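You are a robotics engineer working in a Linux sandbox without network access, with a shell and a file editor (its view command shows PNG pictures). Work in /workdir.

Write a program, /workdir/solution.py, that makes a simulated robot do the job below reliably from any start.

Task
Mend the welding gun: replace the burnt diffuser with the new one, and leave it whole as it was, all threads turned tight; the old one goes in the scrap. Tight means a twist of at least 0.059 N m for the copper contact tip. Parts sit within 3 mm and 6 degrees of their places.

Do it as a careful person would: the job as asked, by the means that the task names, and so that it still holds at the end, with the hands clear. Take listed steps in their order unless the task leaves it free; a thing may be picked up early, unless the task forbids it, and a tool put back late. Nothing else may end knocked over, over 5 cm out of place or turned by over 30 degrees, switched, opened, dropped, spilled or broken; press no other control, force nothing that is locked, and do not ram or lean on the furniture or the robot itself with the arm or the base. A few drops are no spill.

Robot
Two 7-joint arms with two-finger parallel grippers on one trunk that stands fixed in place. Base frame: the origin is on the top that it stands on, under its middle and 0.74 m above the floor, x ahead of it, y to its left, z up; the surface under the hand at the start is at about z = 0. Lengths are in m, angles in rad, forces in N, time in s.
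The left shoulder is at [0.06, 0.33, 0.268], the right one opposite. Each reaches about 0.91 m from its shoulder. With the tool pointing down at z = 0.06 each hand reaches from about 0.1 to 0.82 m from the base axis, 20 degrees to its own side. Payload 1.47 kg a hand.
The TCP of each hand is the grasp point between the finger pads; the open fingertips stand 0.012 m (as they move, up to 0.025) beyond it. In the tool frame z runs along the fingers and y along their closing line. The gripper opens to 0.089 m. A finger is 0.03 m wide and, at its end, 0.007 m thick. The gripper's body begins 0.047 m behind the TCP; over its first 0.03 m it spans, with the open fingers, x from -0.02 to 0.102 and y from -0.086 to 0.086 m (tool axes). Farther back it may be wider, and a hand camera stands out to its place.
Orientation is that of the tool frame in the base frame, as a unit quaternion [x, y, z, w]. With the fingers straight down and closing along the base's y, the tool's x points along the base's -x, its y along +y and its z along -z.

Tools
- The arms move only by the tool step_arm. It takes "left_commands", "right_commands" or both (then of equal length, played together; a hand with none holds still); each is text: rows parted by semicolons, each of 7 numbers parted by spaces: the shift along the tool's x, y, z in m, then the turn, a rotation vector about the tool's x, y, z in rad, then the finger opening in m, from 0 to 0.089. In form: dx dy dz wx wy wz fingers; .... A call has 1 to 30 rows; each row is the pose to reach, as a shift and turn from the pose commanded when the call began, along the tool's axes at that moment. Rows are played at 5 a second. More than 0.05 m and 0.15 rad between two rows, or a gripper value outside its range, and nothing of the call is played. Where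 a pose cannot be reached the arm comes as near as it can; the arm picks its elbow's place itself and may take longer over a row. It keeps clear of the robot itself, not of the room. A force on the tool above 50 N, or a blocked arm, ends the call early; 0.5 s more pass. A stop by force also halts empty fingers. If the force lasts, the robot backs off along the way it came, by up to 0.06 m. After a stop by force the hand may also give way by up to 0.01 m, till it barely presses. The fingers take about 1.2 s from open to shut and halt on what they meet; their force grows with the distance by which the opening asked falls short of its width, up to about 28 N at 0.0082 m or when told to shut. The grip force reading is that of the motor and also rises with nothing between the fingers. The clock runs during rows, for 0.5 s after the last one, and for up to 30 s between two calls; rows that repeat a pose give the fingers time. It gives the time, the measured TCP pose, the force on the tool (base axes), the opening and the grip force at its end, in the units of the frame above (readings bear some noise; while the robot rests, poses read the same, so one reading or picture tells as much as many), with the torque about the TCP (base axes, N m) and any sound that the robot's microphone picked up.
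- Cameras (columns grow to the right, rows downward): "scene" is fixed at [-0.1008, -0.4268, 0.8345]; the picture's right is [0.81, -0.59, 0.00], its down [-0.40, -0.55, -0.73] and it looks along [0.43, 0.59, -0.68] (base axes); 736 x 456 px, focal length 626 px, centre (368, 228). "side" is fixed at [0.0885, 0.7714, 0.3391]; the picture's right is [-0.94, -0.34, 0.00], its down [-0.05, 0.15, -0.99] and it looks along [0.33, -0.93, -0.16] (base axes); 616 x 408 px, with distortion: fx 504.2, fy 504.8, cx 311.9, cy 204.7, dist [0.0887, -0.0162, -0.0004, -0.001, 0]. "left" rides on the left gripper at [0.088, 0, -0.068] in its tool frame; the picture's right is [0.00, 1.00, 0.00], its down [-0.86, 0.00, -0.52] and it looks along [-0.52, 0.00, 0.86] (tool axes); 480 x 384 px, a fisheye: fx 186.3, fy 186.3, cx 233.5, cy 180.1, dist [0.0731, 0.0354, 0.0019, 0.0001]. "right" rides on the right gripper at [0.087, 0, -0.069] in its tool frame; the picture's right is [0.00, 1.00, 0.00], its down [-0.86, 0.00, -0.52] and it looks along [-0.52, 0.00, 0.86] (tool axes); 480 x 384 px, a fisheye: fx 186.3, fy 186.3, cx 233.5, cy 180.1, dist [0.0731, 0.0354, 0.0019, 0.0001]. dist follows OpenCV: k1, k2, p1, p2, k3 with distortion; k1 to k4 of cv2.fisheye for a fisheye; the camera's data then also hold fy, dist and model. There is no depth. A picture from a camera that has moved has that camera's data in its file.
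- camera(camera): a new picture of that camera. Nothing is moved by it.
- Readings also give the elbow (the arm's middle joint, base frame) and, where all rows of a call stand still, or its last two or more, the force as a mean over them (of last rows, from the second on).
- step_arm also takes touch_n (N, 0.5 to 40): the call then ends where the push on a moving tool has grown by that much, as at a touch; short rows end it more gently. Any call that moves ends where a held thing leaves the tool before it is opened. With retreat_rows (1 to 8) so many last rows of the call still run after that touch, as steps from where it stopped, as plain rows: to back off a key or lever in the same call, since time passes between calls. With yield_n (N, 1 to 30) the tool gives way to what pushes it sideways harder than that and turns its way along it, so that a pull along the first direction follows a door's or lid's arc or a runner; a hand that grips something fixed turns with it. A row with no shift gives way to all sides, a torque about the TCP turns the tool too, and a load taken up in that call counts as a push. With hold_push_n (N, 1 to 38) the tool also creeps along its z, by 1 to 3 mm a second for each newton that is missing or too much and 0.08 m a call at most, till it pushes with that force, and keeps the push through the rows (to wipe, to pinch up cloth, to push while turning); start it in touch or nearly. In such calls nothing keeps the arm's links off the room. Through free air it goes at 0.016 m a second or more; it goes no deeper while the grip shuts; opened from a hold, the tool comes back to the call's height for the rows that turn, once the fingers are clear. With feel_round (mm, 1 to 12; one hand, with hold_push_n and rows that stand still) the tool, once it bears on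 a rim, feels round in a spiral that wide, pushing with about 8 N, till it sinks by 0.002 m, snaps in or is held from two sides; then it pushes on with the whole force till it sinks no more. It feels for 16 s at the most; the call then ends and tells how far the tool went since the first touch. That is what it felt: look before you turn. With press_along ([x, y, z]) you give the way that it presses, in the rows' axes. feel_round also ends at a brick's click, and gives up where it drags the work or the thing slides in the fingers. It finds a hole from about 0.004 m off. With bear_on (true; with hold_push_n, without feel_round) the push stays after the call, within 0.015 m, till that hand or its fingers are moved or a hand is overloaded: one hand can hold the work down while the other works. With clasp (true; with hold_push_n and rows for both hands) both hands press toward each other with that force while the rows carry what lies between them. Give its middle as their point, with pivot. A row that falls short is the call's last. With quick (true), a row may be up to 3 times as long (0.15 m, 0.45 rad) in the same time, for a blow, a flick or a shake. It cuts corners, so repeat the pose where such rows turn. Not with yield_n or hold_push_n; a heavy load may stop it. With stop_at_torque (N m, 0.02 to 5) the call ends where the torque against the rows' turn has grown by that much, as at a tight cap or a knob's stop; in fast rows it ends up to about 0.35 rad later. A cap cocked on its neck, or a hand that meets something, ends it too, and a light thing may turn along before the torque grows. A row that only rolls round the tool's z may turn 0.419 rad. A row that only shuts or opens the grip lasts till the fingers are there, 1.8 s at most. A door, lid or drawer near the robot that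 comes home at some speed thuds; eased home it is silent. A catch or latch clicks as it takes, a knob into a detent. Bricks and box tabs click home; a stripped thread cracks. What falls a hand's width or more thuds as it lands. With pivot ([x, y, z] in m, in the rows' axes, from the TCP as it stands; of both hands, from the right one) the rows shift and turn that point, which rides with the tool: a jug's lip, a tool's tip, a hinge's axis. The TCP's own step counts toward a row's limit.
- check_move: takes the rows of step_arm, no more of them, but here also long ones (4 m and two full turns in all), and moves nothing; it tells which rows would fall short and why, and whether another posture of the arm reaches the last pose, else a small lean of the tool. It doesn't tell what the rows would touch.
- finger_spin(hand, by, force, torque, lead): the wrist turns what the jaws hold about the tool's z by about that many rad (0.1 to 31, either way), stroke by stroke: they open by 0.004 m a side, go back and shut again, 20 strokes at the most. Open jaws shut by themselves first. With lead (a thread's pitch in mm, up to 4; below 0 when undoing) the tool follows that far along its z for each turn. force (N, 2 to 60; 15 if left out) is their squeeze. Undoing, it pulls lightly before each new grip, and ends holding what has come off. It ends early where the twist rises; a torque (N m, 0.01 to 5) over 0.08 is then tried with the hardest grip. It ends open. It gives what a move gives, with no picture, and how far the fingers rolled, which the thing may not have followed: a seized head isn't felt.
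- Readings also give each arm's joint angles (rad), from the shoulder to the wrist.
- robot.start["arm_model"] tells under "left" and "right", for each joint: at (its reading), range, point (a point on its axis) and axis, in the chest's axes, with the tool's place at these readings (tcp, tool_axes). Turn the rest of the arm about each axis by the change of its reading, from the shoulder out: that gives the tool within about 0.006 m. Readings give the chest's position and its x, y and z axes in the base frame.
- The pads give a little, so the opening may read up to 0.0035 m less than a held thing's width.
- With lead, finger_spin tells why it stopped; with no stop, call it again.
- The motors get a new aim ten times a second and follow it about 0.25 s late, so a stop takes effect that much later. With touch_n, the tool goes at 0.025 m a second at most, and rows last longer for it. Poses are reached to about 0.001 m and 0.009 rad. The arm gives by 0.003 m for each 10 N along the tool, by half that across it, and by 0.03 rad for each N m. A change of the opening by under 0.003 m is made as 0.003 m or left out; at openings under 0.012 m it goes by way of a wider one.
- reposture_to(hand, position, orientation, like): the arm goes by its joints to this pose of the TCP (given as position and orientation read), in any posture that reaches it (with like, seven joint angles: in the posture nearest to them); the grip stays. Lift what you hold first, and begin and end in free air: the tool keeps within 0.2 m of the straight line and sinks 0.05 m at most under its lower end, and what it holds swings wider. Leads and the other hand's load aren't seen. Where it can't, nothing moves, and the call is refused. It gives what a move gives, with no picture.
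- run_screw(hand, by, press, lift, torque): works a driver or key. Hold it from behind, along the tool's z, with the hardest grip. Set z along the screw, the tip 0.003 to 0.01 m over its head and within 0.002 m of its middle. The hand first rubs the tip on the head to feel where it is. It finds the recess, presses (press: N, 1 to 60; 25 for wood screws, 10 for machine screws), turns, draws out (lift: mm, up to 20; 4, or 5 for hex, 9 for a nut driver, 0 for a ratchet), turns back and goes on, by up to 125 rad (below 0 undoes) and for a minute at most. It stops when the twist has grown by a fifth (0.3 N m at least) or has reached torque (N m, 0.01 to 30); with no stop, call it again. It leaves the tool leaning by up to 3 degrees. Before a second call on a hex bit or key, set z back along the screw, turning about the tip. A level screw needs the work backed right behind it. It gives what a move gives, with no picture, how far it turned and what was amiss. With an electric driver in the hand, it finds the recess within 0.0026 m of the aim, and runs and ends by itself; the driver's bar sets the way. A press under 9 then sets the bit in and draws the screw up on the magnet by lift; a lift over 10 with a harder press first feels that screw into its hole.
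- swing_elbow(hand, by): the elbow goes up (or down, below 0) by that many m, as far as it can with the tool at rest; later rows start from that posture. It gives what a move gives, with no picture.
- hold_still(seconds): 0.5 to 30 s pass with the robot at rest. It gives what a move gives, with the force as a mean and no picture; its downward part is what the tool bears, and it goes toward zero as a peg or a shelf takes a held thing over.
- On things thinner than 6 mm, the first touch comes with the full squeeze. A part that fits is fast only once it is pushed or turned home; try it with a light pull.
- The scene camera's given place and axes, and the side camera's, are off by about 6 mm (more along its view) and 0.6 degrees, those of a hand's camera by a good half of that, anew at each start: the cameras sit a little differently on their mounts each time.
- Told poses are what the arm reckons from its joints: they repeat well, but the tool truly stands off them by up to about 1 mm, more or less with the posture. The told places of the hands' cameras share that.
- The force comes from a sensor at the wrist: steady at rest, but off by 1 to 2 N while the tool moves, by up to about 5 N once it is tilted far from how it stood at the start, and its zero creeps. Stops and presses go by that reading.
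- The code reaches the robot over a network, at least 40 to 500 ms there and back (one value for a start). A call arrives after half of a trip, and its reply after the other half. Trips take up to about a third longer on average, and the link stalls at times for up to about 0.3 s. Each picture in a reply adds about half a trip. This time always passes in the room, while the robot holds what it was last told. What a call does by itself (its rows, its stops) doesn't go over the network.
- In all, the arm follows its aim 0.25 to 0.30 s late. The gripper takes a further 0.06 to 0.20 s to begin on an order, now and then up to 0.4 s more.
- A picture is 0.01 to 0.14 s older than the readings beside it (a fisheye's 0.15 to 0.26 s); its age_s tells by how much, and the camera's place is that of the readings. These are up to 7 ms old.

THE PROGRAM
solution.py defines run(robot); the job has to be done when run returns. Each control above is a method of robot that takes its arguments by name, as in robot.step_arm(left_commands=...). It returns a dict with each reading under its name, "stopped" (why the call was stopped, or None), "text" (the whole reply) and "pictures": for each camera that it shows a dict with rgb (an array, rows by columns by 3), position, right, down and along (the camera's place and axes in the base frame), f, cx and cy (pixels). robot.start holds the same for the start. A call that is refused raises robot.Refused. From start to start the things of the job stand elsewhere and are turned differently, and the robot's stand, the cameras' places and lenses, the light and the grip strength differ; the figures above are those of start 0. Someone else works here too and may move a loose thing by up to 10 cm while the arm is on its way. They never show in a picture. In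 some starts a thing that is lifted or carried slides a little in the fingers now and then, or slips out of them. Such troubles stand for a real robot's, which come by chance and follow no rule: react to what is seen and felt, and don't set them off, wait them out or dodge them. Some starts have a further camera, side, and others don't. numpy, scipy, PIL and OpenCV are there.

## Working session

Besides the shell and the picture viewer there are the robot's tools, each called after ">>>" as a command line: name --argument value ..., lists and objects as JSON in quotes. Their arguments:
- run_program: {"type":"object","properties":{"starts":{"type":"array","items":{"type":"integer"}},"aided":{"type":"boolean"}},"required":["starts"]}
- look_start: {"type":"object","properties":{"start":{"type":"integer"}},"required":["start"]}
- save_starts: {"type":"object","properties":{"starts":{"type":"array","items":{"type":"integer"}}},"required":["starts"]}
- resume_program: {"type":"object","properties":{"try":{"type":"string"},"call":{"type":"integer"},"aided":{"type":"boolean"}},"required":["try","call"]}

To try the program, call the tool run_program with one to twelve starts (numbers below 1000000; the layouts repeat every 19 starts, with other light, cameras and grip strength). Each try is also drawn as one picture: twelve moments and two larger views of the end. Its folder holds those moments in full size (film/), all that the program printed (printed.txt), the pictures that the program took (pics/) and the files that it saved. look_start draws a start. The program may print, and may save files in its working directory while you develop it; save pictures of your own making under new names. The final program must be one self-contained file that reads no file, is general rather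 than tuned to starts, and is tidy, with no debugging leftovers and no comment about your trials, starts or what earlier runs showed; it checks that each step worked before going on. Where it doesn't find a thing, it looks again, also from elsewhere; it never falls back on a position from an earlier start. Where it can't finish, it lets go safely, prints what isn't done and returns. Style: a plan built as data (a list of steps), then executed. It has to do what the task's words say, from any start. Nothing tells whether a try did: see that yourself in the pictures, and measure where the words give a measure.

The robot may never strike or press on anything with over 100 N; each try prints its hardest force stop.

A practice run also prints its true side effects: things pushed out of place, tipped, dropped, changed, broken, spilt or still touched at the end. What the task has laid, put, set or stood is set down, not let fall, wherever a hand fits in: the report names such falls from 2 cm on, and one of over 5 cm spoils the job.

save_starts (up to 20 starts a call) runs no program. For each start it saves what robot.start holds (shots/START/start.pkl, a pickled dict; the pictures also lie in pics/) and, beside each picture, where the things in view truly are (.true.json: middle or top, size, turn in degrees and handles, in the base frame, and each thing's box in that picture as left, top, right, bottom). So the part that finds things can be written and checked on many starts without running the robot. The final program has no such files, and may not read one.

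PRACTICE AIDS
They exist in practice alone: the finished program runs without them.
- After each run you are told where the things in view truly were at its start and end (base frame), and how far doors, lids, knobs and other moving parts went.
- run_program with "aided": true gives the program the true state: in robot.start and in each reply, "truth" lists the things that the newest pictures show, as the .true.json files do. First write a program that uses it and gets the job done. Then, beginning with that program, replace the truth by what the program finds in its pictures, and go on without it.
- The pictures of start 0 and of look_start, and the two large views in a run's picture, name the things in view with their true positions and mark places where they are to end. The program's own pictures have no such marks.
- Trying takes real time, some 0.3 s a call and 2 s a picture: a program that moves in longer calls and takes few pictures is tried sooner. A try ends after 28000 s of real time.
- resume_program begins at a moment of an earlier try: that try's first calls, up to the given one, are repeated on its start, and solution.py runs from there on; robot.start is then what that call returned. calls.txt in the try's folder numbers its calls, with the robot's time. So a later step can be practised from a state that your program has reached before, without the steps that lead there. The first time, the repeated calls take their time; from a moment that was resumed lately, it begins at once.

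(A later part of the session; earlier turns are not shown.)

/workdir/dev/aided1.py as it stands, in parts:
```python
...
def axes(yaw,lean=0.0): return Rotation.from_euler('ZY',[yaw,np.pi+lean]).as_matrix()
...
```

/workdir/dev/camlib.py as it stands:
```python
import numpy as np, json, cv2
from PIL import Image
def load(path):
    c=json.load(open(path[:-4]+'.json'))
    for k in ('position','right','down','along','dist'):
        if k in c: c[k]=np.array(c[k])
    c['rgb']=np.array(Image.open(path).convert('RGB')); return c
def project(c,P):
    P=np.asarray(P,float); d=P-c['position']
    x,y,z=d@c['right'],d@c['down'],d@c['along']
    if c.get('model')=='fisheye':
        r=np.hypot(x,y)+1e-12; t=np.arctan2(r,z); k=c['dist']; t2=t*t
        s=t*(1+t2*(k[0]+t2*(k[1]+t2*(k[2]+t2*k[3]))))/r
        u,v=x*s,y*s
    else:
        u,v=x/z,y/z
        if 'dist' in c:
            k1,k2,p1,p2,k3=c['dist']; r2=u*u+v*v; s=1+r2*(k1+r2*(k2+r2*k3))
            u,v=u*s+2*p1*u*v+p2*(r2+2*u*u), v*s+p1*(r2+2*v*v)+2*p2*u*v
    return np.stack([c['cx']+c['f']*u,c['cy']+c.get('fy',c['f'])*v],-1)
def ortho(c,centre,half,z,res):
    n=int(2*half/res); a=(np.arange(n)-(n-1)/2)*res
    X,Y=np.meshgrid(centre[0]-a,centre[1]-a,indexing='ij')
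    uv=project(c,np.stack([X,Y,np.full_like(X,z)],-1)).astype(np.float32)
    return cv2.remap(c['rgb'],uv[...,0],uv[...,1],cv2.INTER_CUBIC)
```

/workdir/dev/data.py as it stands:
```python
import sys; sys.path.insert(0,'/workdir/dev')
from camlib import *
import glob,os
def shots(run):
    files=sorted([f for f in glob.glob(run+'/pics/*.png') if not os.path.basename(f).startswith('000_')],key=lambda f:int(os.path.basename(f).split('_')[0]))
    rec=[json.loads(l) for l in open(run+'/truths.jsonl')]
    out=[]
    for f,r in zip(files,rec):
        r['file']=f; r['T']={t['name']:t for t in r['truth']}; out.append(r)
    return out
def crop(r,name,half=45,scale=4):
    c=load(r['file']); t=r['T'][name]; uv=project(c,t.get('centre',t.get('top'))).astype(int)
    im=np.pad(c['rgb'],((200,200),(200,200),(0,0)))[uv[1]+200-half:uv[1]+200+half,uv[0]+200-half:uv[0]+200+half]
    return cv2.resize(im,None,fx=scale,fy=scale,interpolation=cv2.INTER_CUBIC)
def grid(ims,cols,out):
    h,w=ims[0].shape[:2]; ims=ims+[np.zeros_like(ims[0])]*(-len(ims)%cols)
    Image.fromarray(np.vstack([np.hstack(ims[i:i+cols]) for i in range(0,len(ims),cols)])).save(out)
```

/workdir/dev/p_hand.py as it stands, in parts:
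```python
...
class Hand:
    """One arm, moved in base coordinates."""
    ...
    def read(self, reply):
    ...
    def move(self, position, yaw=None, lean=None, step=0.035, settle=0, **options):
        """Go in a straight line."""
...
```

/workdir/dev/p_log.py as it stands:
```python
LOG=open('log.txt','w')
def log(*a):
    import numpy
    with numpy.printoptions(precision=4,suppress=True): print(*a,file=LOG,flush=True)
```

View /workdir/view/a.png

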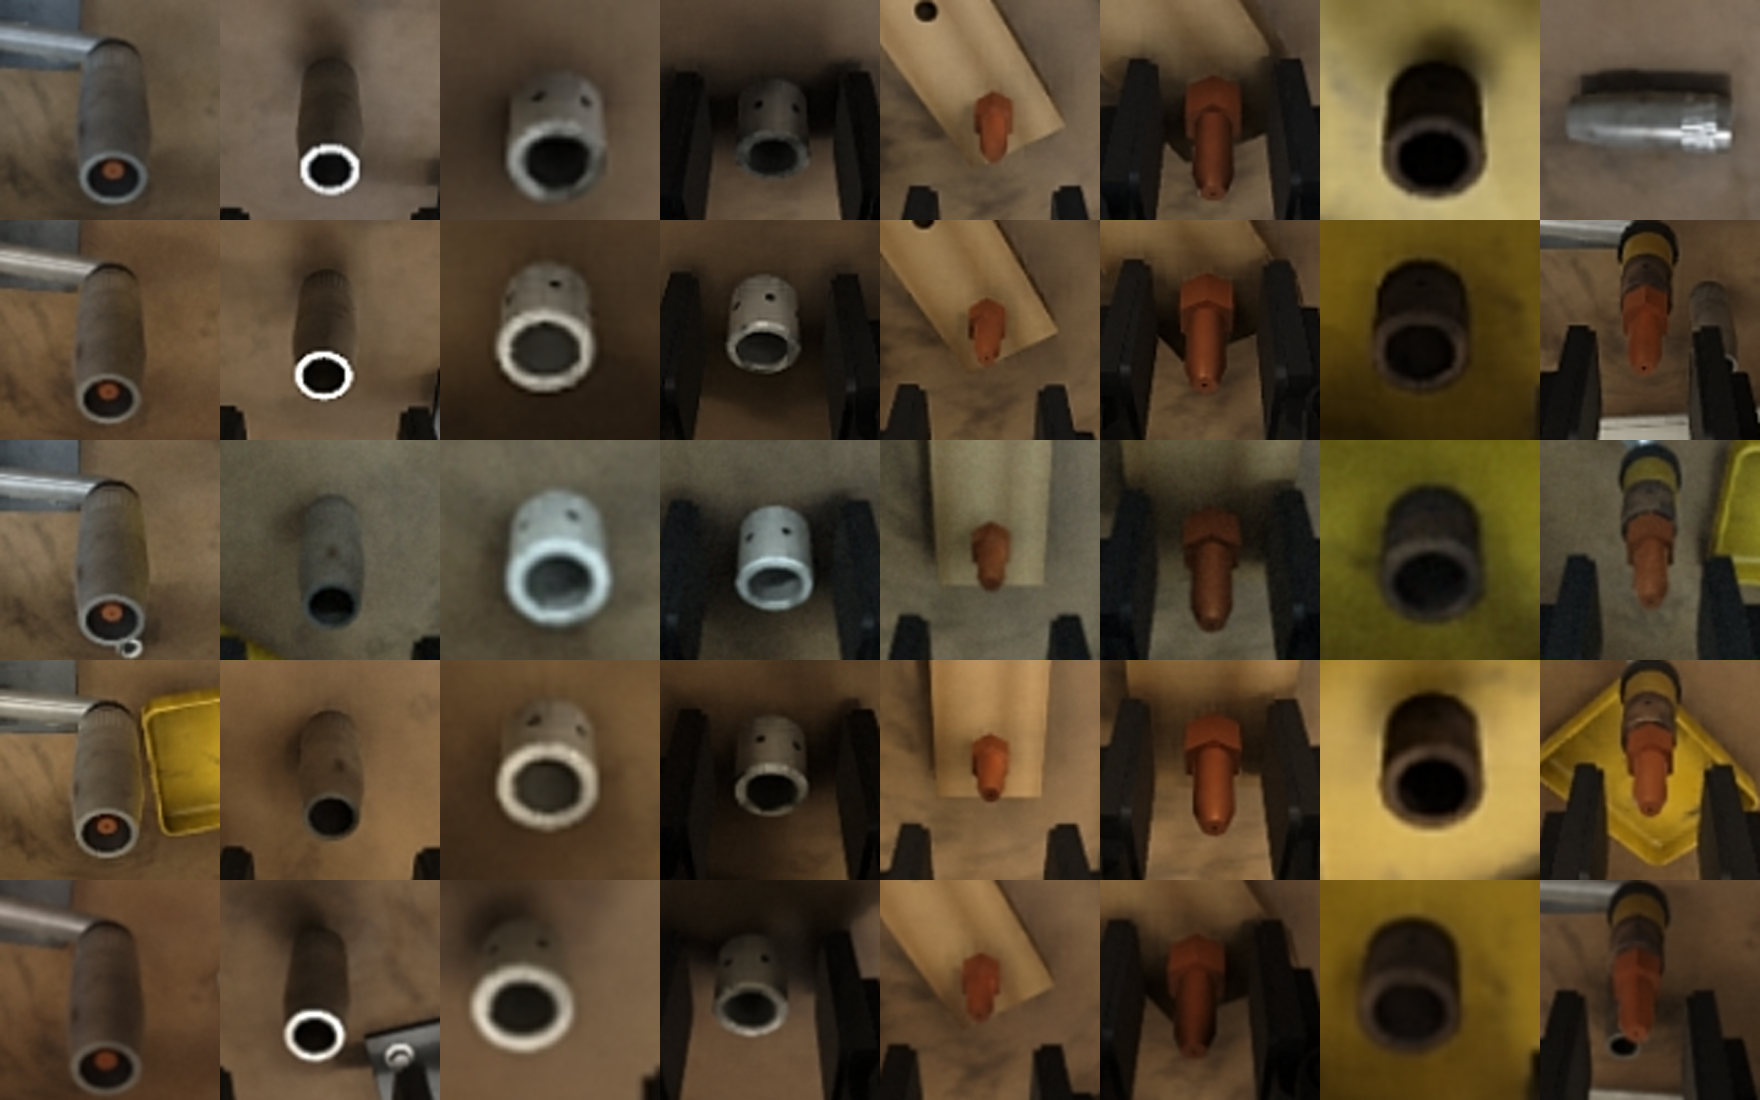

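```bash
cd /workdir && cat > dev/p_view.py <<'E'
class View:
    """A hand camera's picture with the camera's pose, corrected by its mounting error."""

    def __init__(self, picture, mount=np.zeros(6)):
        self.picture = picture
        self.colour = np.log(picture["rgb"].astype(np.float32) + 12)
        self.remount(mount)

    def remount(self, mount):
        told = np.column_stack([self.picture[key] for key in ("right", "down", "along")])
        self.origin = self.picture["position"] + told @ mount[:3]
        self.axes = told @ Rotation.from_rotvec(mount[3:]).as_matrix()
        return self

    def pixels(self, points):
        lens = self.picture
        x, y, z = np.moveaxis((points - self.origin) @ self.axes, -1, 0)
        radius = np.hypot(x, y) + 1e-12
        angle = np.arctan2(radius, z)
        scale = angle * np.polyval([*lens["dist"][::-1], 1], angle ** 2) / radius
        return np.stack([lens["cx"] + lens["f"] * scale * x, lens["cy"] + lens["fy"] * scale * y], -1)

    def sample(self, points):
        """Logarithmic colour at a two-dimensional array of points."""
        return cv2.remap(self.colour, self.pixels(points).astype(np.float32), None, cv2.INTER_CUBIC,
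                         borderValue=(np.log(12),) * 3)

    def from_above(self, centre, reach, cell):
        """The level plane through centre as seen from straight above: its points and their colours."""
        steps = np.arange(-round(reach / cell), round(reach / cell) + 1) * cell
        points = centre + np.stack(np.meshgrid(steps, steps, [0], indexing="ij"), -1)[:, :, 0]
        return points, self.sample(points)


def rim_contrast(grey, inner, outer):
    """For each cell, how much brighter it is all round at the outer radius than at the inner one."""
    sectors = []
    for angles in np.linspace(0, 2 * np.pi, 48, endpoint=False).reshape(8, 6):
        middle = int(max(inner, outer)) + 2
        kernel = np.zeros((2 * middle + 1,) * 2, np.float32)
        for radius, weight in ((inner, -1 / 6), (outer, 1 / 6)):
            for x, y in zip(middle + radius * np.cos(angles), middle + radius * np.sin(angles)):
                i, j = int(x), int(y)
                kernel[i:i + 2, j:j + 2] += weight * np.outer([i + 1 - x, x - i], [j + 1 - y, y - j])
        sectors.append(cv2.filter2D(grey, -1, kernel))
    return np.mean(sectors, 0), np.sort(sectors, 0)[1]


def find_bore(view, near, radius, reach):
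    """Centre and distinctness of the clearest dark, level bore of this radius within reach of a point."""
    for cell, span, edge in ((0.0007, reach, 0.0016), (0.00015, 0.0018, 0.001)):
        points, colour = view.from_above(near, span + radius + 0.003, cell)
        mean, weak = rim_contrast(colour.mean(2), (radius - edge) / cell, (radius + edge) / cell)
        if span == reach:
            score = clearness = np.where(np.linalg.norm(points - near, axis=2) <= span, weak + 0.3 * mean, -9)
        else:
            score = np.where(np.linalg.norm(points - near, axis=2) <= span, mean, -9)
        near = points[np.unravel_index(score.argmax(), score.shape)]
    return near, clearness.max()


E
cat > dev/vt.py <<'E'
import sys; sys.path.insert(0,'/workdir/dev')
from data import *
from scipy.spatial.transform import Rotation
from scipy.optimize import least_squares
from scipy import ndimage
np.set_printoptions(precision=2,suppress=True,linewidth=160)
exec(open('/workdir/dev/p_view.py').read())
def fit_mount(views,found):
    pix=[v.pixels(p) for v,p in zip(views,found)]; z=found[0][2]
    def res(q):
        m=q[:6]*([.0035]*3+[.006]*3); g=np.array([q[6],q[7],z])
        return np.concatenate([q[:6]]+[(v.remount(m).pixels(g)-p)/.6 for v,p in zip(views,pix)])
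    r=least_squares(res,[0]*6+list(np.mean(found,0)[:2]),loss='soft_l1',f_scale=1.5,x_scale=[1]*6+[.001]*2)
    return r.x[:6]*([.0035]*3+[.006]*3),r.x[6:],r.fun[6:]*.6
E
python3 - <<'E'
import sys; sys.path.insert(0,'dev')
from vt import *
# radial profile
S=shots('runs/018_start1')
for tag,name,z,r in (('calib','gas nozzle',.17,.0075),('over gas nozzle','gas nozzle',.072,.0075),('over new diffuser','new diffuser',.02,.0062),('around new diffuser','new diffuser',.02,.0062)):
    s=[s for s in S if s['tag']==tag][1 if tag=='calib' else 0]; v=View(load(s['file'])); c=np.array(s['T'][name]['centre']); c[2]=z
    p,sc=find_bore(v,c,r,.015); a=np.linspace(0,6.28,60); rr=np.arange(4,13,.5)*1e-3
    P=p+np.stack([rr[:,None]*np.cos(a),rr[:,None]*np.sin(a),0*rr[:,None]*a],-1)
    print(tag,(p-c)*1e3,round(sc,2),np.exp(v.sample(P).mean((1,2))).round())
import time
for st in (1,12,9,10,13,14,15,16,17,18,3,7):
    S=shots(f'runs/018_start{st}')
    for cam in ('left','right'):
        R=[s for s in S if s['tag']=='calib' and s['cam']==cam]; c=np.array(R[0]['T']['gas nozzle']['centre']); c[2]=.17
        V=[View(load(s['file'])) for s in R]; t=time.time(); F=[find_bore(v,c,.0075,.02) for v in V]
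        m,g,res=fit_mount(V,[f[0] for f in F])
        print(st,cam,len(V),'gun err',(g-c[:2])*1e3,'mount',m*1e3,'rms',np.sqrt((res**2).mean()).round(2),'max',np.abs(res).max().round(1),'score',np.array([f[1] for f in F]).min().round(2),round(time.time()-t,1))
E
```

```text
calib [ 2.95 -0.55  0.  ] 1.45 [ 41.  39.  37.  34.  30.  30.  40.  64.  92. 111. 114. 104.  88.  76.  70.  68.  69.  69.]
over gas nozzle [1.55 2.95 0.  ] 3.13 [ 23.  22.  19.  16.  17.  30.  78. 177. 265. 284. 270. 204. 121.  78.  68.  73.  79.  81.]
over new diffuser [-1.4  -2.95  0.  ] 1.66 [ 51.  46.  44.  51.  73. 115. 161. 181. 174. 155. 117.  78.  55.  50.  53.  54.  54.  54.]
around new diffuser [-2.35 -4.15  0.  ] 1.1 [34. 32. 29. 33. 51. 76. 92. 96. 94. 85. 67. 46. 37. 38. 38. 38. 38. 37.]
1 left 6 gun err [-0.21  0.48] mount [ 2.87  1.38 -2.16  1.13 -1.15 -1.44] rms 0.14 max 0.2 score 1.52 0.2
1 right 6 gun err [1.68 1.29] mount [ 1.4  -0.68 -0.08  0.49  2.33  1.  ] rms 0.22 max 0.5 score 1.45 0.2
12 left 6 gun err [ 0.   -0.63] mount [-0.55  1.11  2.87 -2.95 -0.63 -0.24] rms 0.11 max 0.3 score 1.24 0.2
12 right 6 gun err [-1.02 -0.71] mount [-0.66 -0.09 -6.3   4.   -0.67 -0.19] rms 0.16 max 0.3 score 1.39 0.3
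9 left 6 gun err [0.52 1.19] mount [ 0.07 -3.34  0.44  1.19 -0.65 -0.38] rms 0.24 max 0.5 score 1.65 0.2
9 right 6 gun err [1.02 1.5 ] mount [ 0.25 -0.17  4.96 -3.36  3.7   2.03] rms 0.24 max 0.5 score 1.43 0.2
10 left 6 gun err [0.04 0.85] mount [ 1.09 -0.29  1.25 -0.9  -0.18 -0.4 ] rms 0.11 max 0.3 score 0.94 0.3
10 right 6 gun err [ 1.53 -0.23] mount [ 1.53  1.9   2.26 -2.97  5.07  2.31] rms 0.22 max 0.5 score 1.3 0.2
13 left 6 gun err [1.53 0.29] mount [-0.01  3.25 -3.02  1.02 -5.21 -2.92] rms 0.48 max 1.2 score 0.92 0.2
13 right 6 gun err [ 0.53 -1.06] mount [ 2.76  0.91 -1.04  0.38  2.43  0.69] rms 0.12 max 0.2 score 1.35 0.2
14 left 6 gun err [ 0.14 -1.  ] mount [-1.1  -2.43  4.38 -1.53  0.63  0.69] rms 0.22 max 0.4 score 0.84 0.2
14 right 6 gun err [-0.41  0.15] mount [ 2.91 -1.94  0.25  0.9   1.   -0.16] rms 0.22 max 0.4 score 1.33 0.2
15 left 6 gun err [-0.33  0.09] mount [ 0.69 -0.73  0.93 -0.45  3.16  1.6 ] rms 0.18 max 0.5 score 1.02 0.2
15 right 6 gun err [-0.95  0.41] mount [ 0.4  -2.79  2.78 -0.75  0.86  0.42] rms 0.08 max 0.2 score 1.37 0.2
16 left 6 gun err [-0.13 -0.27] mount [-2.5  -4.27 -1.02  2.67 -5.7  -2.25] rms 0.21 max 0.5 score 1.14 0.2
16 right 6 gun err [-0.95  0.46] mount [ 0.24  4.44  1.69 -3.56  1.21  0.64] rms 0.18 max 0.4 score 1.54 0.2
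17 left 6 gun err [-0.26 -0.32] mount [ 4.71  0.64 -2.44  1.7   3.31  0.83] rms 0.11 max 0.2 score 1.39 0.2
17 right 6 gun err [-0.59  0.95] mount [-2.04 -0.75  2.68 -1.69 -1.75 -0.42] rms 0.29 max 0.5 score 1.14 0.2
18 left 6 gun err [0.93 0.48] mount [-0.32  2.42 -0.83 -0.39  0.46  0.39] rms 0.11 max 0.2 score 1.13 0.2
18 right 6 gun err [ 0.64 -1.28] mount [ 0.85  0.28 -3.47  2.57  0.24 -0.12] rms 0.15 max 0.3 score 1.59 0.2
3 left 6 gun err [0.71 0.52] mount [ 4.18  1.71  1.83 -2.46  2.9   0.71] rms 0.19 max 0.4 score 1.21 0.3
3 right 6 gun err [ 1.05 -0.88] mount [ 0.87 -2.83 10.19 -2.72  4.03  2.  ] rms 0.26 max 0.5 score 1.09 0.2
7 left 6 gun err [ 0.44 -0.6 ] mount [ 2.22 -0.93 -0.42  0.86  1.61  0.42] rms 0.12 max 0.3 score 1.42 0.2
7 right 6 gun err [-0.53 -0.78] mount [-0.72 -1.26 -1.05  1.58  2.31  1.53] rms 0.2 max 0.4 score 1.36 0.2
```

```bash
cd /workdir && cat > dev/e14.py <<'E'
def run(robot):
    import json
    L=Hand(robot,'left'); R=Hand(robot,'right'); L.opening=R.opening=.089
    def see(h,tag):
        r=robot.camera(camera=h.side)
        with open('truths.jsonl','a') as f: f.write(json.dumps(dict(cam=h.side,tag=tag,truth=r['truth'],tcp=h.position.tolist(),R=h.axes.tolist(),w=h.width))+'\n')
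    R.move(np.array([.33,-.42,.36]),-1.3); L.move(np.array([.26,.10,.30]),0.,settle=1); see(L,'survey')
    L.move(np.array([.33,.42,.36]),1.3); R.move(np.array([.26,-.17,.30]),0.,settle=1); see(R,'survey')
E
cat dev/p_log.py dev/p_hand.py dev/e14.py > solution.py
```

```text
(no output)
```

>>> run_program --starts '[19,20,21,22,23,24,25,26,27,28]' --aided true

```text
start 19: the program ran to its end; ended at 12 s after 6 calls; force stops 0; side effects: none; picture: runs/020_start19/film.png
truly, at the start (base frame, m): new diffuser middle [0.379, 0.004, 0.01], turned 100.0 degrees; copper contact tip middle [0.275, 0.05, 0.146], turned -90.0 degrees; gas nozzle middle [0.275, 0.05, 0.134], turned -90.0 degrees; scrap top [0.194, 0.104, 0.004], turned 170.0 degrees; leaflet middle [0.547, 0.015, 0.133], turned -91.0 degrees; tip rest middle [0.38, -0.1, 0.009], turned -90.0 degrees; scrap tray middle [0.194, 0.104, 0.013], turned 170.0 degrees
truly, at the end (base frame, m): new diffuser middle [0.379, 0.004, 0.01], turned 100.0 degrees; copper contact tip middle [0.275, 0.05, 0.146], turned -90.0 degrees; gas nozzle middle [0.275, 0.05, 0.134], turned -90.0 degrees; scrap top [0.194, 0.104, 0.004], turned 170.0 degrees; tip rest middle [0.38, -0.1, 0.009], turned -90.0 degrees; leaflet middle [0.547, 0.015, 0.133], turned -91.0 degrees; scrap tray middle [0.194, 0.104, 0.013], turned 170.0 degrees

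start 20: the program ran to its end; ended at 11 s after 6 calls; force stops 0; side effects: none; picture: runs/020_start20/film.png
truly, at the start (base frame, m): new diffuser middle [0.086, -0.052, 0.01], turned 109.0 degrees; copper contact tip middle [0.225, 0.0, 0.146], turned -90.0 degrees; gas nozzle middle [0.225, 0.0, 0.134], turned -90.0 degrees; scrap top [0.11, 0.102, 0.004], turned -88.0 degrees; tip rest middle [0.33, -0.15, 0.009], turned -90.0 degrees; leaflet middle [0.526, -0.012, 0.133], turned -84.0 degrees
truly, at the end (base frame, m): new diffuser middle [0.086, -0.052, 0.01], turned 109.0 degrees; copper contact tip middle [0.225, 0.0, 0.146], turned -90.0 degrees; gas nozzle middle [0.225, 0.0, 0.134], turned -90.0 degrees; scrap top [0.11, 0.102, 0.004], turned -88.0 degrees; tip rest middle [0.33, -0.15, 0.009], turned -90.0 degrees; leaflet middle [0.526, -0.012, 0.133], turned -84.0 degrees; scrap tray middle [0.11, 0.102, 0.013], turned -88.0 degrees; tip dip tin middle [0.61, 0.4, 0.028], turned -78.0 degrees

start 21: the program ran to its end; ended at 12 s after 6 calls; force stops 0; side effects: none; picture: runs/020_start21/film.png
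truly, at the start (base frame, m): new diffuser middle [0.091, 0.117, 0.01], turned -92.0 degrees; copper contact tip middle [0.275, 0.0, 0.146], turned -90.0 degrees; gas nozzle middle [0.275, 0.0, 0.134], turned -90.0 degrees; scrap top [0.315, 0.167, 0.004], turned 89.0 degrees; leaflet middle [0.568, -0.077, 0.133], turned -102.0 degrees; tip rest middle [0.38, -0.15, 0.009], turned -90.0 degrees; scrap tray middle [0.315, 0.167, 0.013], turned 89.0 degrees
truly, at the end (base frame, m): new diffuser middle [0.091, 0.117, 0.01], turned -92.0 degrees; gas nozzle middle [0.275, 0.0, 0.134], turned -90.0 degrees; scrap top [0.315, 0.167, 0.004], turned 89.0 degrees; tip rest middle [0.38, -0.15, 0.009], turned -90.0 degrees; leaflet middle [0.568, -0.077, 0.133], turned -102.0 degrees; scrap tray middle [0.315, 0.167, 0.013], turned 89.0 degrees

start 22: the program ran to its end; ended at 11 s after 6 calls; force stops 0; side effects: none; picture: runs/020_start22/film.png
truly, at the start (base frame, m): new diffuser middle [0.227, 0.043, 0.01], turned -142.0 degrees; copper contact tip middle [0.175, -0.05, 0.146], turned -90.0 degrees; gas nozzle middle [0.175, -0.05, 0.134], turned -90.0 degrees; scrap top [0.185, 0.2, 0.004], turned -90.0 degrees; leaflet middle [0.486, -0.051, 0.133], turned -97.0 degrees; tip rest middle [0.28, -0.2, 0.009], turned -90.0 degrees; scrap tray middle [0.185, 0.2, 0.013], turned -90.0 degrees
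truly, at the end (base frame, m): new diffuser middle [0.227, 0.043, 0.01], turned -142.0 degrees; copper contact tip middle [0.175, -0.05, 0.146], turned -90.0 degrees; gas nozzle middle [0.175, -0.05, 0.134], turned -90.0 degrees; scrap top [0.185, 0.2, 0.004], turned -90.0 degrees; tip rest middle [0.28, -0.2, 0.009], turned -90.0 degrees; leaflet middle [0.486, -0.051, 0.133], turned -97.0 degrees; tip dip tin middle [0.56, 0.35, 0.028], turned -78.0 degrees; scrap tray middle [0.185, 0.2, 0.013], turned -90.0 degrees

start 23: the program ran to its end; ended at 11 s after 6 calls; force stops 0; side effects: none; picture: runs/020_start23/film.png
truly, at the start (base frame, m): new diffuser middle [0.351, -0.089, 0.01], turned -155.0 degrees; copper contact tip middle [0.275, -0.05, 0.146], turned -90.0 degrees; gas nozzle middle [0.275, -0.05, 0.134], turned -90.0 degrees; scrap top [0.236, 0.117, 0.004], turned 151.0 degrees; leaflet middle [0.576, -0.048, 0.133], turned -93.0 degrees; scrap tray middle [0.236, 0.117, 0.013], turned 151.0 degrees; tip rest middle [0.38, -0.2, 0.009], turned -90.0 degrees
truly, at the end (base frame, m): new diffuser middle [0.351, -0.089, 0.01], turned -155.0 degrees; gas nozzle middle [0.275, -0.05, 0.134], turned -90.0 degrees; scrap top [0.236, 0.117, 0.004], turned 151.0 degrees; tip rest middle [0.38, -0.2, 0.009], turned -90.0 degrees; leaflet middle [0.576, -0.048, 0.133], turned -93.0 degrees; scrap tray middle [0.236, 0.117, 0.013], turned 151.0 degrees

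start 24: the program ran to its end; ended at 21 s after 7 calls; force stops 0; side effects: none; picture: runs/020_start24/film.png
truly, at the start (base frame, m): new diffuser middle [0.146, -0.022, 0.01], turned -135.0 degrees; copper contact tip middle [0.175, -0.1, 0.146], turned -90.0 degrees; gas nozzle middle [0.175, -0.1, 0.134], turned -90.0 degrees; scrap top [0.263, -0.073, 0.004], turned -44.0 degrees; leaflet middle [0.52, -0.133, 0.133], turned -87.0 degrees; welding wire carton middle [0.54, -0.56, 0.03], turned -94.0 degrees
truly, at the end (base frame, m): new diffuser middle [0.146, -0.022, 0.01], turned -135.0 degrees; copper contact tip middle [0.175, -0.1, 0.146], turned -90.0 degrees; gas nozzle middle [0.175, -0.1, 0.134], turned -90.0 degrees; scrap top [0.263, -0.073, 0.004], turned -44.0 degrees; tip rest middle [0.28, -0.25, 0.009], turned -90.0 degrees; scrap tray middle [0.263, -0.073, 0.013], turned -44.0 degrees; leaflet middle [0.52, -0.133, 0.133], turned -87.0 degrees; tip dip tin middle [0.56, 0.3, 0.028], turned -78.0 degrees

start 25: the program ran to its end; ended at 11 s after 6 calls; force stops 0; side effects: none; picture: runs/020_start25/film.png
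truly, at the start (base frame, m): new diffuser middle [0.421, -0.037, 0.01], turned -26.0 degrees; copper contact tip middle [0.275, -0.05, 0.146], turned -90.0 degrees; gas nozzle middle [0.275, -0.05, 0.134], turned -90.0 degrees; scrap top [0.218, 0.147, 0.004], turned 173.0 degrees; leaflet middle [0.573, -0.038, 0.133], turned -97.0 degrees; tip rest middle [0.38, -0.2, 0.009], turned -90.0 degrees; scrap tray middle [0.218, 0.147, 0.013], turned 173.0 degrees
truly, at the end (base frame, m): new diffuser middle [0.421, -0.037, 0.01], turned -26.0 degrees; gas nozzle middle [0.275, -0.05, 0.134], turned -90.0 degrees; scrap top [0.218, 0.147, 0.004], turned 173.0 degrees; tip rest middle [0.38, -0.2, 0.009], turned -90.0 degrees; leaflet middle [0.573, -0.038, 0.133], turned -97.0 degrees; scrap tray middle [0.218, 0.147, 0.013], turned 173.0 degrees

start 26: the program ran to its end; ended at 19 s after 7 calls; force stops 0; side effects: none; picture: runs/020_start26/film.png
truly, at the start (base frame, m): new diffuser middle [0.162, -0.053, 0.01], turned 119.0 degrees; copper contact tip middle [0.225, -0.1, 0.146], turned -90.0 degrees; gas nozzle middle [0.225, -0.1, 0.134], turned -90.0 degrees; scrap top [0.284, 0.053, 0.004], turned 100.0 degrees; welding wire carton middle [0.59, -0.56, 0.03], turned -94.0 degrees; leaflet middle [0.506, -0.032, 0.133], turned -91.0 degrees; tip rest middle [0.33, -0.25, 0.009], turned -90.0 degrees; scrap tray middle [0.284, 0.053, 0.013], turned 100.0 degrees
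truly, at the end (base frame, m): new diffuser middle [0.162, -0.053, 0.01], turned 119.0 degrees; copper contact tip middle [0.225, -0.1, 0.146], turned -90.0 degrees; gas nozzle middle [0.225, -0.1, 0.134], turned -90.0 degrees; scrap top [0.284, 0.053, 0.004], turned 100.0 degrees; tip rest middle [0.33, -0.25, 0.009], turned -90.0 degrees; leaflet middle [0.506, -0.032, 0.133], turned -91.0 degrees; scrap tray middle [0.284, 0.053, 0.013], turned 100.0 degrees

start 27: the program ran to its end; ended at 12 s after 6 calls; force stops 0; side effects: none; picture: runs/020_start27/film.png
truly, at the start (base frame, m): new diffuser middle [0.306, 0.154, 0.01], turned -134.0 degrees; copper contact tip middle [0.225, 0.0, 0.146], turned -90.0 degrees; gas nozzle middle [0.225, 0.0, 0.134], turned -90.0 degrees; scrap top [0.212, 0.108, 0.004], turned -89.0 degrees; leaflet middle [0.524, -0.104, 0.133], turned -84.0 degrees; tip rest middle [0.33, -0.15, 0.009], turned -90.0 degrees; scrap tray middle [0.212, 0.108, 0.013], turned -89.0 degrees
truly, at the end (base frame, m): new diffuser middle [0.306, 0.154, 0.01], turned -134.0 degrees; copper contact tip middle [0.225, 0.0, 0.146], turned -90.0 degrees; gas nozzle middle [0.225, 0.0, 0.134], turned -90.0 degrees; scrap top [0.212, 0.108, 0.004], turned -89.0 degrees; tip rest middle [0.33, -0.15, 0.009], turned -90.0 degrees; leaflet middle [0.524, -0.104, 0.133], turned -84.0 degrees; scrap tray middle [0.212, 0.108, 0.013], turned -89.0 degrees; tip dip tin middle [0.61, 0.4, 0.028], turned -78.0 degrees

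start 28: the program ran to its end; ended at 12 s after 6 calls; force stops 0; side effects: none; picture: runs/020_start28/film.png
truly, at the start (base frame, m): new diffuser middle [0.164, 0.067, 0.01], turned -38.0 degrees; copper contact tip middle [0.225, 0.0, 0.146], turned -90.0 degrees; gas nozzle middle [0.225, 0.0, 0.134], turned -90.0 degrees; scrap top [0.235, 0.25, 0.004], turned -90.0 degrees; leaflet middle [0.548, -0.075, 0.133], turned -78.0 degrees; tip rest middle [0.33, -0.15, 0.009], turned -90.0 degrees; scrap tray middle [0.235, 0.25, 0.013], turned -90.0 degrees
truly, at the end (base frame, m): new diffuser middle [0.164, 0.067, 0.01], turned -38.0 degrees; copper contact tip middle [0.225, 0.0, 0.146], turned -90.0 degrees; gas nozzle middle [0.225, 0.0, 0.134], turned -90.0 degrees; scrap top [0.235, 0.25, 0.004], turned -90.0 degrees; tip rest middle [0.33, -0.15, 0.009], turned -90.0 degrees; leaflet middle [0.548, -0.075, 0.133], turned -78.0 degrees; scrap tray middle [0.235, 0.25, 0.013], turned -90.0 degrees; tip dip tin middle [0.61, 0.4, 0.028], turned -78.0 degrees
```

>>> run_program --starts '[29,30,31,32,33,34,35,36,37]' --aided true

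```text
start 29: the program ran to its end; ended at 11 s after 6 calls; force stops 0; side effects: none; picture: runs/021_start29/film.png
truly, at the start (base frame, m): new diffuser middle [0.147, -0.032, 0.01], turned -146.0 degrees; copper contact tip middle [0.275, 0.0, 0.146], turned -90.0 degrees; gas nozzle middle [0.275, 0.0, 0.134], turned -90.0 degrees; scrap top [0.207, 0.131, 0.004], turned 69.0 degrees; leaflet middle [0.573, -0.094, 0.133], turned -74.0 degrees; tip rest middle [0.38, -0.15, 0.009], turned -90.0 degrees; scrap tray middle [0.207, 0.131, 0.013], turned 69.0 degrees
truly, at the end (base frame, m): new diffuser middle [0.147, -0.032, 0.01], turned -146.0 degrees; gas nozzle middle [0.275, 0.0, 0.134], turned -90.0 degrees; scrap top [0.207, 0.131, 0.004], turned 69.0 degrees; tip rest middle [0.38, -0.15, 0.009], turned -90.0 degrees; leaflet middle [0.573, -0.094, 0.133], turned -74.0 degrees; scrap tray middle [0.207, 0.131, 0.013], turned 69.0 degrees

start 30: the program ran to its end; ended at 12 s after 6 calls; force stops 0; side effects: none; picture: runs/021_start30/film.png
truly, at the start (base frame, m): new diffuser middle [0.202, -0.024, 0.01], turned 72.0 degrees; copper contact tip middle [0.275, -0.05, 0.146], turned -90.0 degrees; gas nozzle middle [0.275, -0.05, 0.134], turned -90.0 degrees; scrap top [0.285, 0.2, 0.004], turned -90.0 degrees; scrap tray middle [0.285, 0.2, 0.013], turned -90.0 degrees; leaflet middle [0.594, -0.113, 0.133], turned -99.0 degrees; tip rest middle [0.38, -0.2, 0.009], turned -90.0 degrees
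truly, at the end (base frame, m): new diffuser middle [0.202, -0.024, 0.01], turned 72.0 degrees; gas nozzle middle [0.275, -0.05, 0.134], turned -90.0 degrees; scrap top [0.285, 0.2, 0.004], turned -90.0 degrees; tip rest middle [0.38, -0.2, 0.009], turned -90.0 degrees; leaflet middle [0.594, -0.113, 0.133], turned -99.0 degrees; scrap tray middle [0.285, 0.2, 0.013], turned -90.0 degrees

start 31: the program ran to its end; ended at 21 s after 8 calls; force stops 0; side effects: none; picture: runs/021_start31/film.png
truly, at the start (base frame, m): new diffuser middle [0.05, 0.18, 0.01], turned -100.0 degrees; copper contact tip middle [0.225, 0.05, 0.146], turned -90.0 degrees; gas nozzle middle [0.225, 0.05, 0.134], turned -90.0 degrees; scrap top [0.312, 0.12, 0.004], turned -143.0 degrees; tip rest middle [0.33, -0.1, 0.009], turned -90.0 degrees; leaflet middle [0.554, 0.007, 0.133], turned -95.0 degrees; scrap tray middle [0.312, 0.12, 0.013], turned -143.0 degrees; tip dip tin middle [0.61, 0.45, 0.028], turned -78.0 degrees
truly, at the end (base frame, m): new diffuser middle [0.05, 0.18, 0.01], turned -100.0 degrees; copper contact tip middle [0.225, 0.05, 0.146], turned -90.0 degrees; gas nozzle middle [0.225, 0.05, 0.134], turned -90.0 degrees; scrap top [0.312, 0.12, 0.004], turned -143.0 degrees; tip rest middle [0.33, -0.1, 0.009], turned -90.0 degrees; leaflet middle [0.554, 0.007, 0.133], turned -95.0 degrees; scrap tray middle [0.312, 0.12, 0.013], turned -143.0 degrees; tip dip tin middle [0.61, 0.45, 0.028], turned -78.0 degrees

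start 32: the program ran to its end; ended at 18 s after 7 calls; force stops 0; side effects: none; picture: runs/021_start32/film.png
truly, at the start (base frame, m): new diffuser middle [0.222, -0.118, 0.01], turned -120.0 degrees; copper contact tip middle [0.275, -0.15, 0.146], turned -90.0 degrees; gas nozzle middle [0.275, -0.15, 0.134], turned -90.0 degrees; scrap top [0.337, -0.033, 0.004], turned -155.0 degrees; scrap tray middle [0.337, -0.033, 0.013], turned -155.0 degrees; leaflet middle [0.544, -0.139, 0.133], turned -89.0 degrees; tip rest middle [0.38, -0.3, 0.009], turned -90.0 degrees; welding wire carton middle [0.64, -0.61, 0.03], turned -94.0 degrees
truly, at the end (base frame, m): new diffuser middle [0.222, -0.118, 0.01], turned -120.0 degrees; copper contact tip middle [0.275, -0.15, 0.146], turned -90.0 degrees; gas nozzle middle [0.275, -0.15, 0.134], turned -90.0 degrees; scrap top [0.337, -0.033, 0.004], turned -155.0 degrees; scrap tray middle [0.337, -0.033, 0.013], turned -155.0 degrees; tip rest middle [0.38, -0.3, 0.009], turned -90.0 degrees; leaflet middle [0.544, -0.139, 0.133], turned -89.0 degrees

start 33: the program ran to its end; ended at 10 s after 6 calls; force stops 0; side effects: none; picture: runs/021_start33/film.png
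truly, at the start (base frame, m): new diffuser middle [0.19, -0.001, 0.01], turned -6.0 degrees; copper contact tip middle [0.275, -0.05, 0.146], turned -90.0 degrees; gas nozzle middle [0.275, -0.05, 0.134], turned -90.0 degrees; scrap top [0.232, 0.155, 0.004], turned 84.0 degrees; tip rest middle [0.38, -0.2, 0.009], turned -90.0 degrees; scrap tray middle [0.232, 0.155, 0.013], turned 84.0 degrees; leaflet middle [0.596, -0.107, 0.133], turned -83.0 degrees
truly, at the end (base frame, m): new diffuser middle [0.19, -0.001, 0.01], turned -6.0 degrees; gas nozzle middle [0.275, -0.05, 0.134], turned -90.0 degrees; scrap top [0.232, 0.155, 0.004], turned 84.0 degrees; tip rest middle [0.38, -0.2, 0.009], turned -90.0 degrees; leaflet middle [0.596, -0.107, 0.133], turned -83.0 degrees; scrap tray middle [0.232, 0.155, 0.013], turned 84.0 degrees

start 34: the program ran to its end; ended at 11 s after 6 calls; force stops 0; side effects: none; picture: runs/021_start34/film.png
truly, at the start (base frame, m): new diffuser middle [0.427, 0.065, 0.01], turned -167.0 degrees; copper contact tip middle [0.275, 0.05, 0.146], turned -90.0 degrees; gas nozzle middle [0.275, 0.05, 0.134], turned -90.0 degrees; scrap top [0.217, 0.168, 0.004], turned 144.0 degrees; scrap tray middle [0.217, 0.168, 0.013], turned 144.0 degrees; leaflet middle [0.626, -0.031, 0.133], turned -94.0 degrees; tip rest middle [0.38, -0.1, 0.009], turned -90.0 degrees
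truly, at the end (base frame, m): new diffuser middle [0.427, 0.065, 0.01], turned -167.0 degrees; copper contact tip middle [0.275, 0.05, 0.146], turned -90.0 degrees; gas nozzle middle [0.275, 0.05, 0.134], turned -90.0 degrees; scrap top [0.217, 0.168, 0.004], turned 144.0 degrees; tip rest middle [0.38, -0.1, 0.009], turned -90.0 degrees; leaflet middle [0.626, -0.031, 0.133], turned -94.0 degrees; scrap tray middle [0.217, 0.168, 0.013], turned 144.0 degrees

start 35: the program ran to its end; ended at 12 s after 6 calls; force stops 0; side effects: none; picture: runs/021_start35/film.png
truly, at the start (base frame, m): new diffuser middle [0.307, 0.028, 0.01], turned 31.0 degrees; copper contact tip middle [0.275, -0.05, 0.146], turned -90.0 degrees; gas nozzle middle [0.275, -0.05, 0.134], turned -90.0 degrees; scrap top [0.163, 0.034, 0.004], turned 131.0 degrees; tip rest middle [0.38, -0.2, 0.009], turned -90.0 degrees; leaflet middle [0.581, -0.157, 0.133], turned -76.0 degrees
truly, at the end (base frame, m): new diffuser middle [0.307, 0.028, 0.01], turned 31.0 degrees; gas nozzle middle [0.275, -0.05, 0.134], turned -90.0 degrees; scrap top [0.163, 0.034, 0.004], turned 131.0 degrees; tip rest middle [0.38, -0.2, 0.009], turned -90.0 degrees; scrap tray middle [0.163, 0.034, 0.013], turned 131.0 degrees; leaflet middle [0.581, -0.157, 0.133], turned -76.0 degrees

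start 36: the program ran to its end; ended at 11 s after 6 calls; force stops 0; side effects: none; picture: runs/021_start36/film.png
truly, at the start (base frame, m): new diffuser middle [0.352, -0.073, 0.01], turned 40.0 degrees; copper contact tip middle [0.225, 0.0, 0.146], turned -90.0 degrees; gas nozzle middle [0.225, 0.0, 0.134], turned -90.0 degrees; scrap top [0.278, 0.092, 0.004], turned -85.0 degrees; scrap tray middle [0.278, 0.092, 0.013], turned -85.0 degrees; leaflet middle [0.526, -0.109, 0.133], turned -101.0 degrees; tip rest middle [0.33, -0.15, 0.009], turned -90.0 degrees
truly, at the end (base frame, m): new diffuser middle [0.352, -0.073, 0.01], turned 40.0 degrees; copper contact tip middle [0.225, 0.0, 0.146], turned -90.0 degrees; gas nozzle middle [0.225, 0.0, 0.134], turned -90.0 degrees; scrap top [0.278, 0.092, 0.004], turned -85.0 degrees; tip rest middle [0.33, -0.15, 0.009], turned -90.0 degrees; leaflet middle [0.526, -0.109, 0.133], turned -101.0 degrees; scrap tray middle [0.278, 0.092, 0.013], turned -85.0 degrees; tip dip tin middle [0.61, 0.4, 0.028], turned -78.0 degrees

start 37: the program ran to its end; ended at 11 s after 6 calls; force stops 0; side effects: none; picture: runs/021_start37/film.png
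truly, at the start (base frame, m): new diffuser middle [0.125, 0.059, 0.01], turned -134.0 degrees; copper contact tip middle [0.275, 0.05, 0.146], turned -90.0 degrees; gas nozzle middle [0.275, 0.05, 0.134], turned -90.0 degrees; scrap top [0.331, 0.144, 0.004], turned 102.0 degrees; leaflet middle [0.608, -0.009, 0.133], turned -102.0 degrees; tip rest middle [0.38, -0.1, 0.009], turned -90.0 degrees; scrap tray middle [0.331, 0.144, 0.013], turned 102.0 degrees
truly, at the end (base frame, m): new diffuser middle [0.125, 0.059, 0.01], turned -134.0 degrees; copper contact tip middle [0.275, 0.05, 0.146], turned -90.0 degrees; gas nozzle middle [0.275, 0.05, 0.134], turned -90.0 degrees; scrap top [0.331, 0.144, 0.004], turned 102.0 degrees; tip rest middle [0.38, -0.1, 0.009], turned -90.0 degrees; leaflet middle [0.608, -0.009, 0.133], turned -102.0 degrees; scrap tray middle [0.331, 0.144, 0.013], turned 102.0 degrees
```

```bash
cd /workdir && python3 - <<'E'
import sys; sys.path.insert(0,'dev')
from vt import *
ims=[]
for run in sorted(glob.glob('runs/02[01]_start*'))[:12:1]:
    S=shots(run); s=S[int(run[-1])%2]; v=View(load(s['file']))
    P,C=v.from_above(np.array([.28,0,0.]),.4,.002)
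    m=np.median(C[140:260,120:280].reshape(-1,3),0)
    im=np.clip(np.exp(C-m)*[130,100,70],0,255).astype(np.uint8)[::-1,::-1][50:-50]; ims.append(im)
grid(ims,4,'view/a.png')
E
```

```text
(no output)
```

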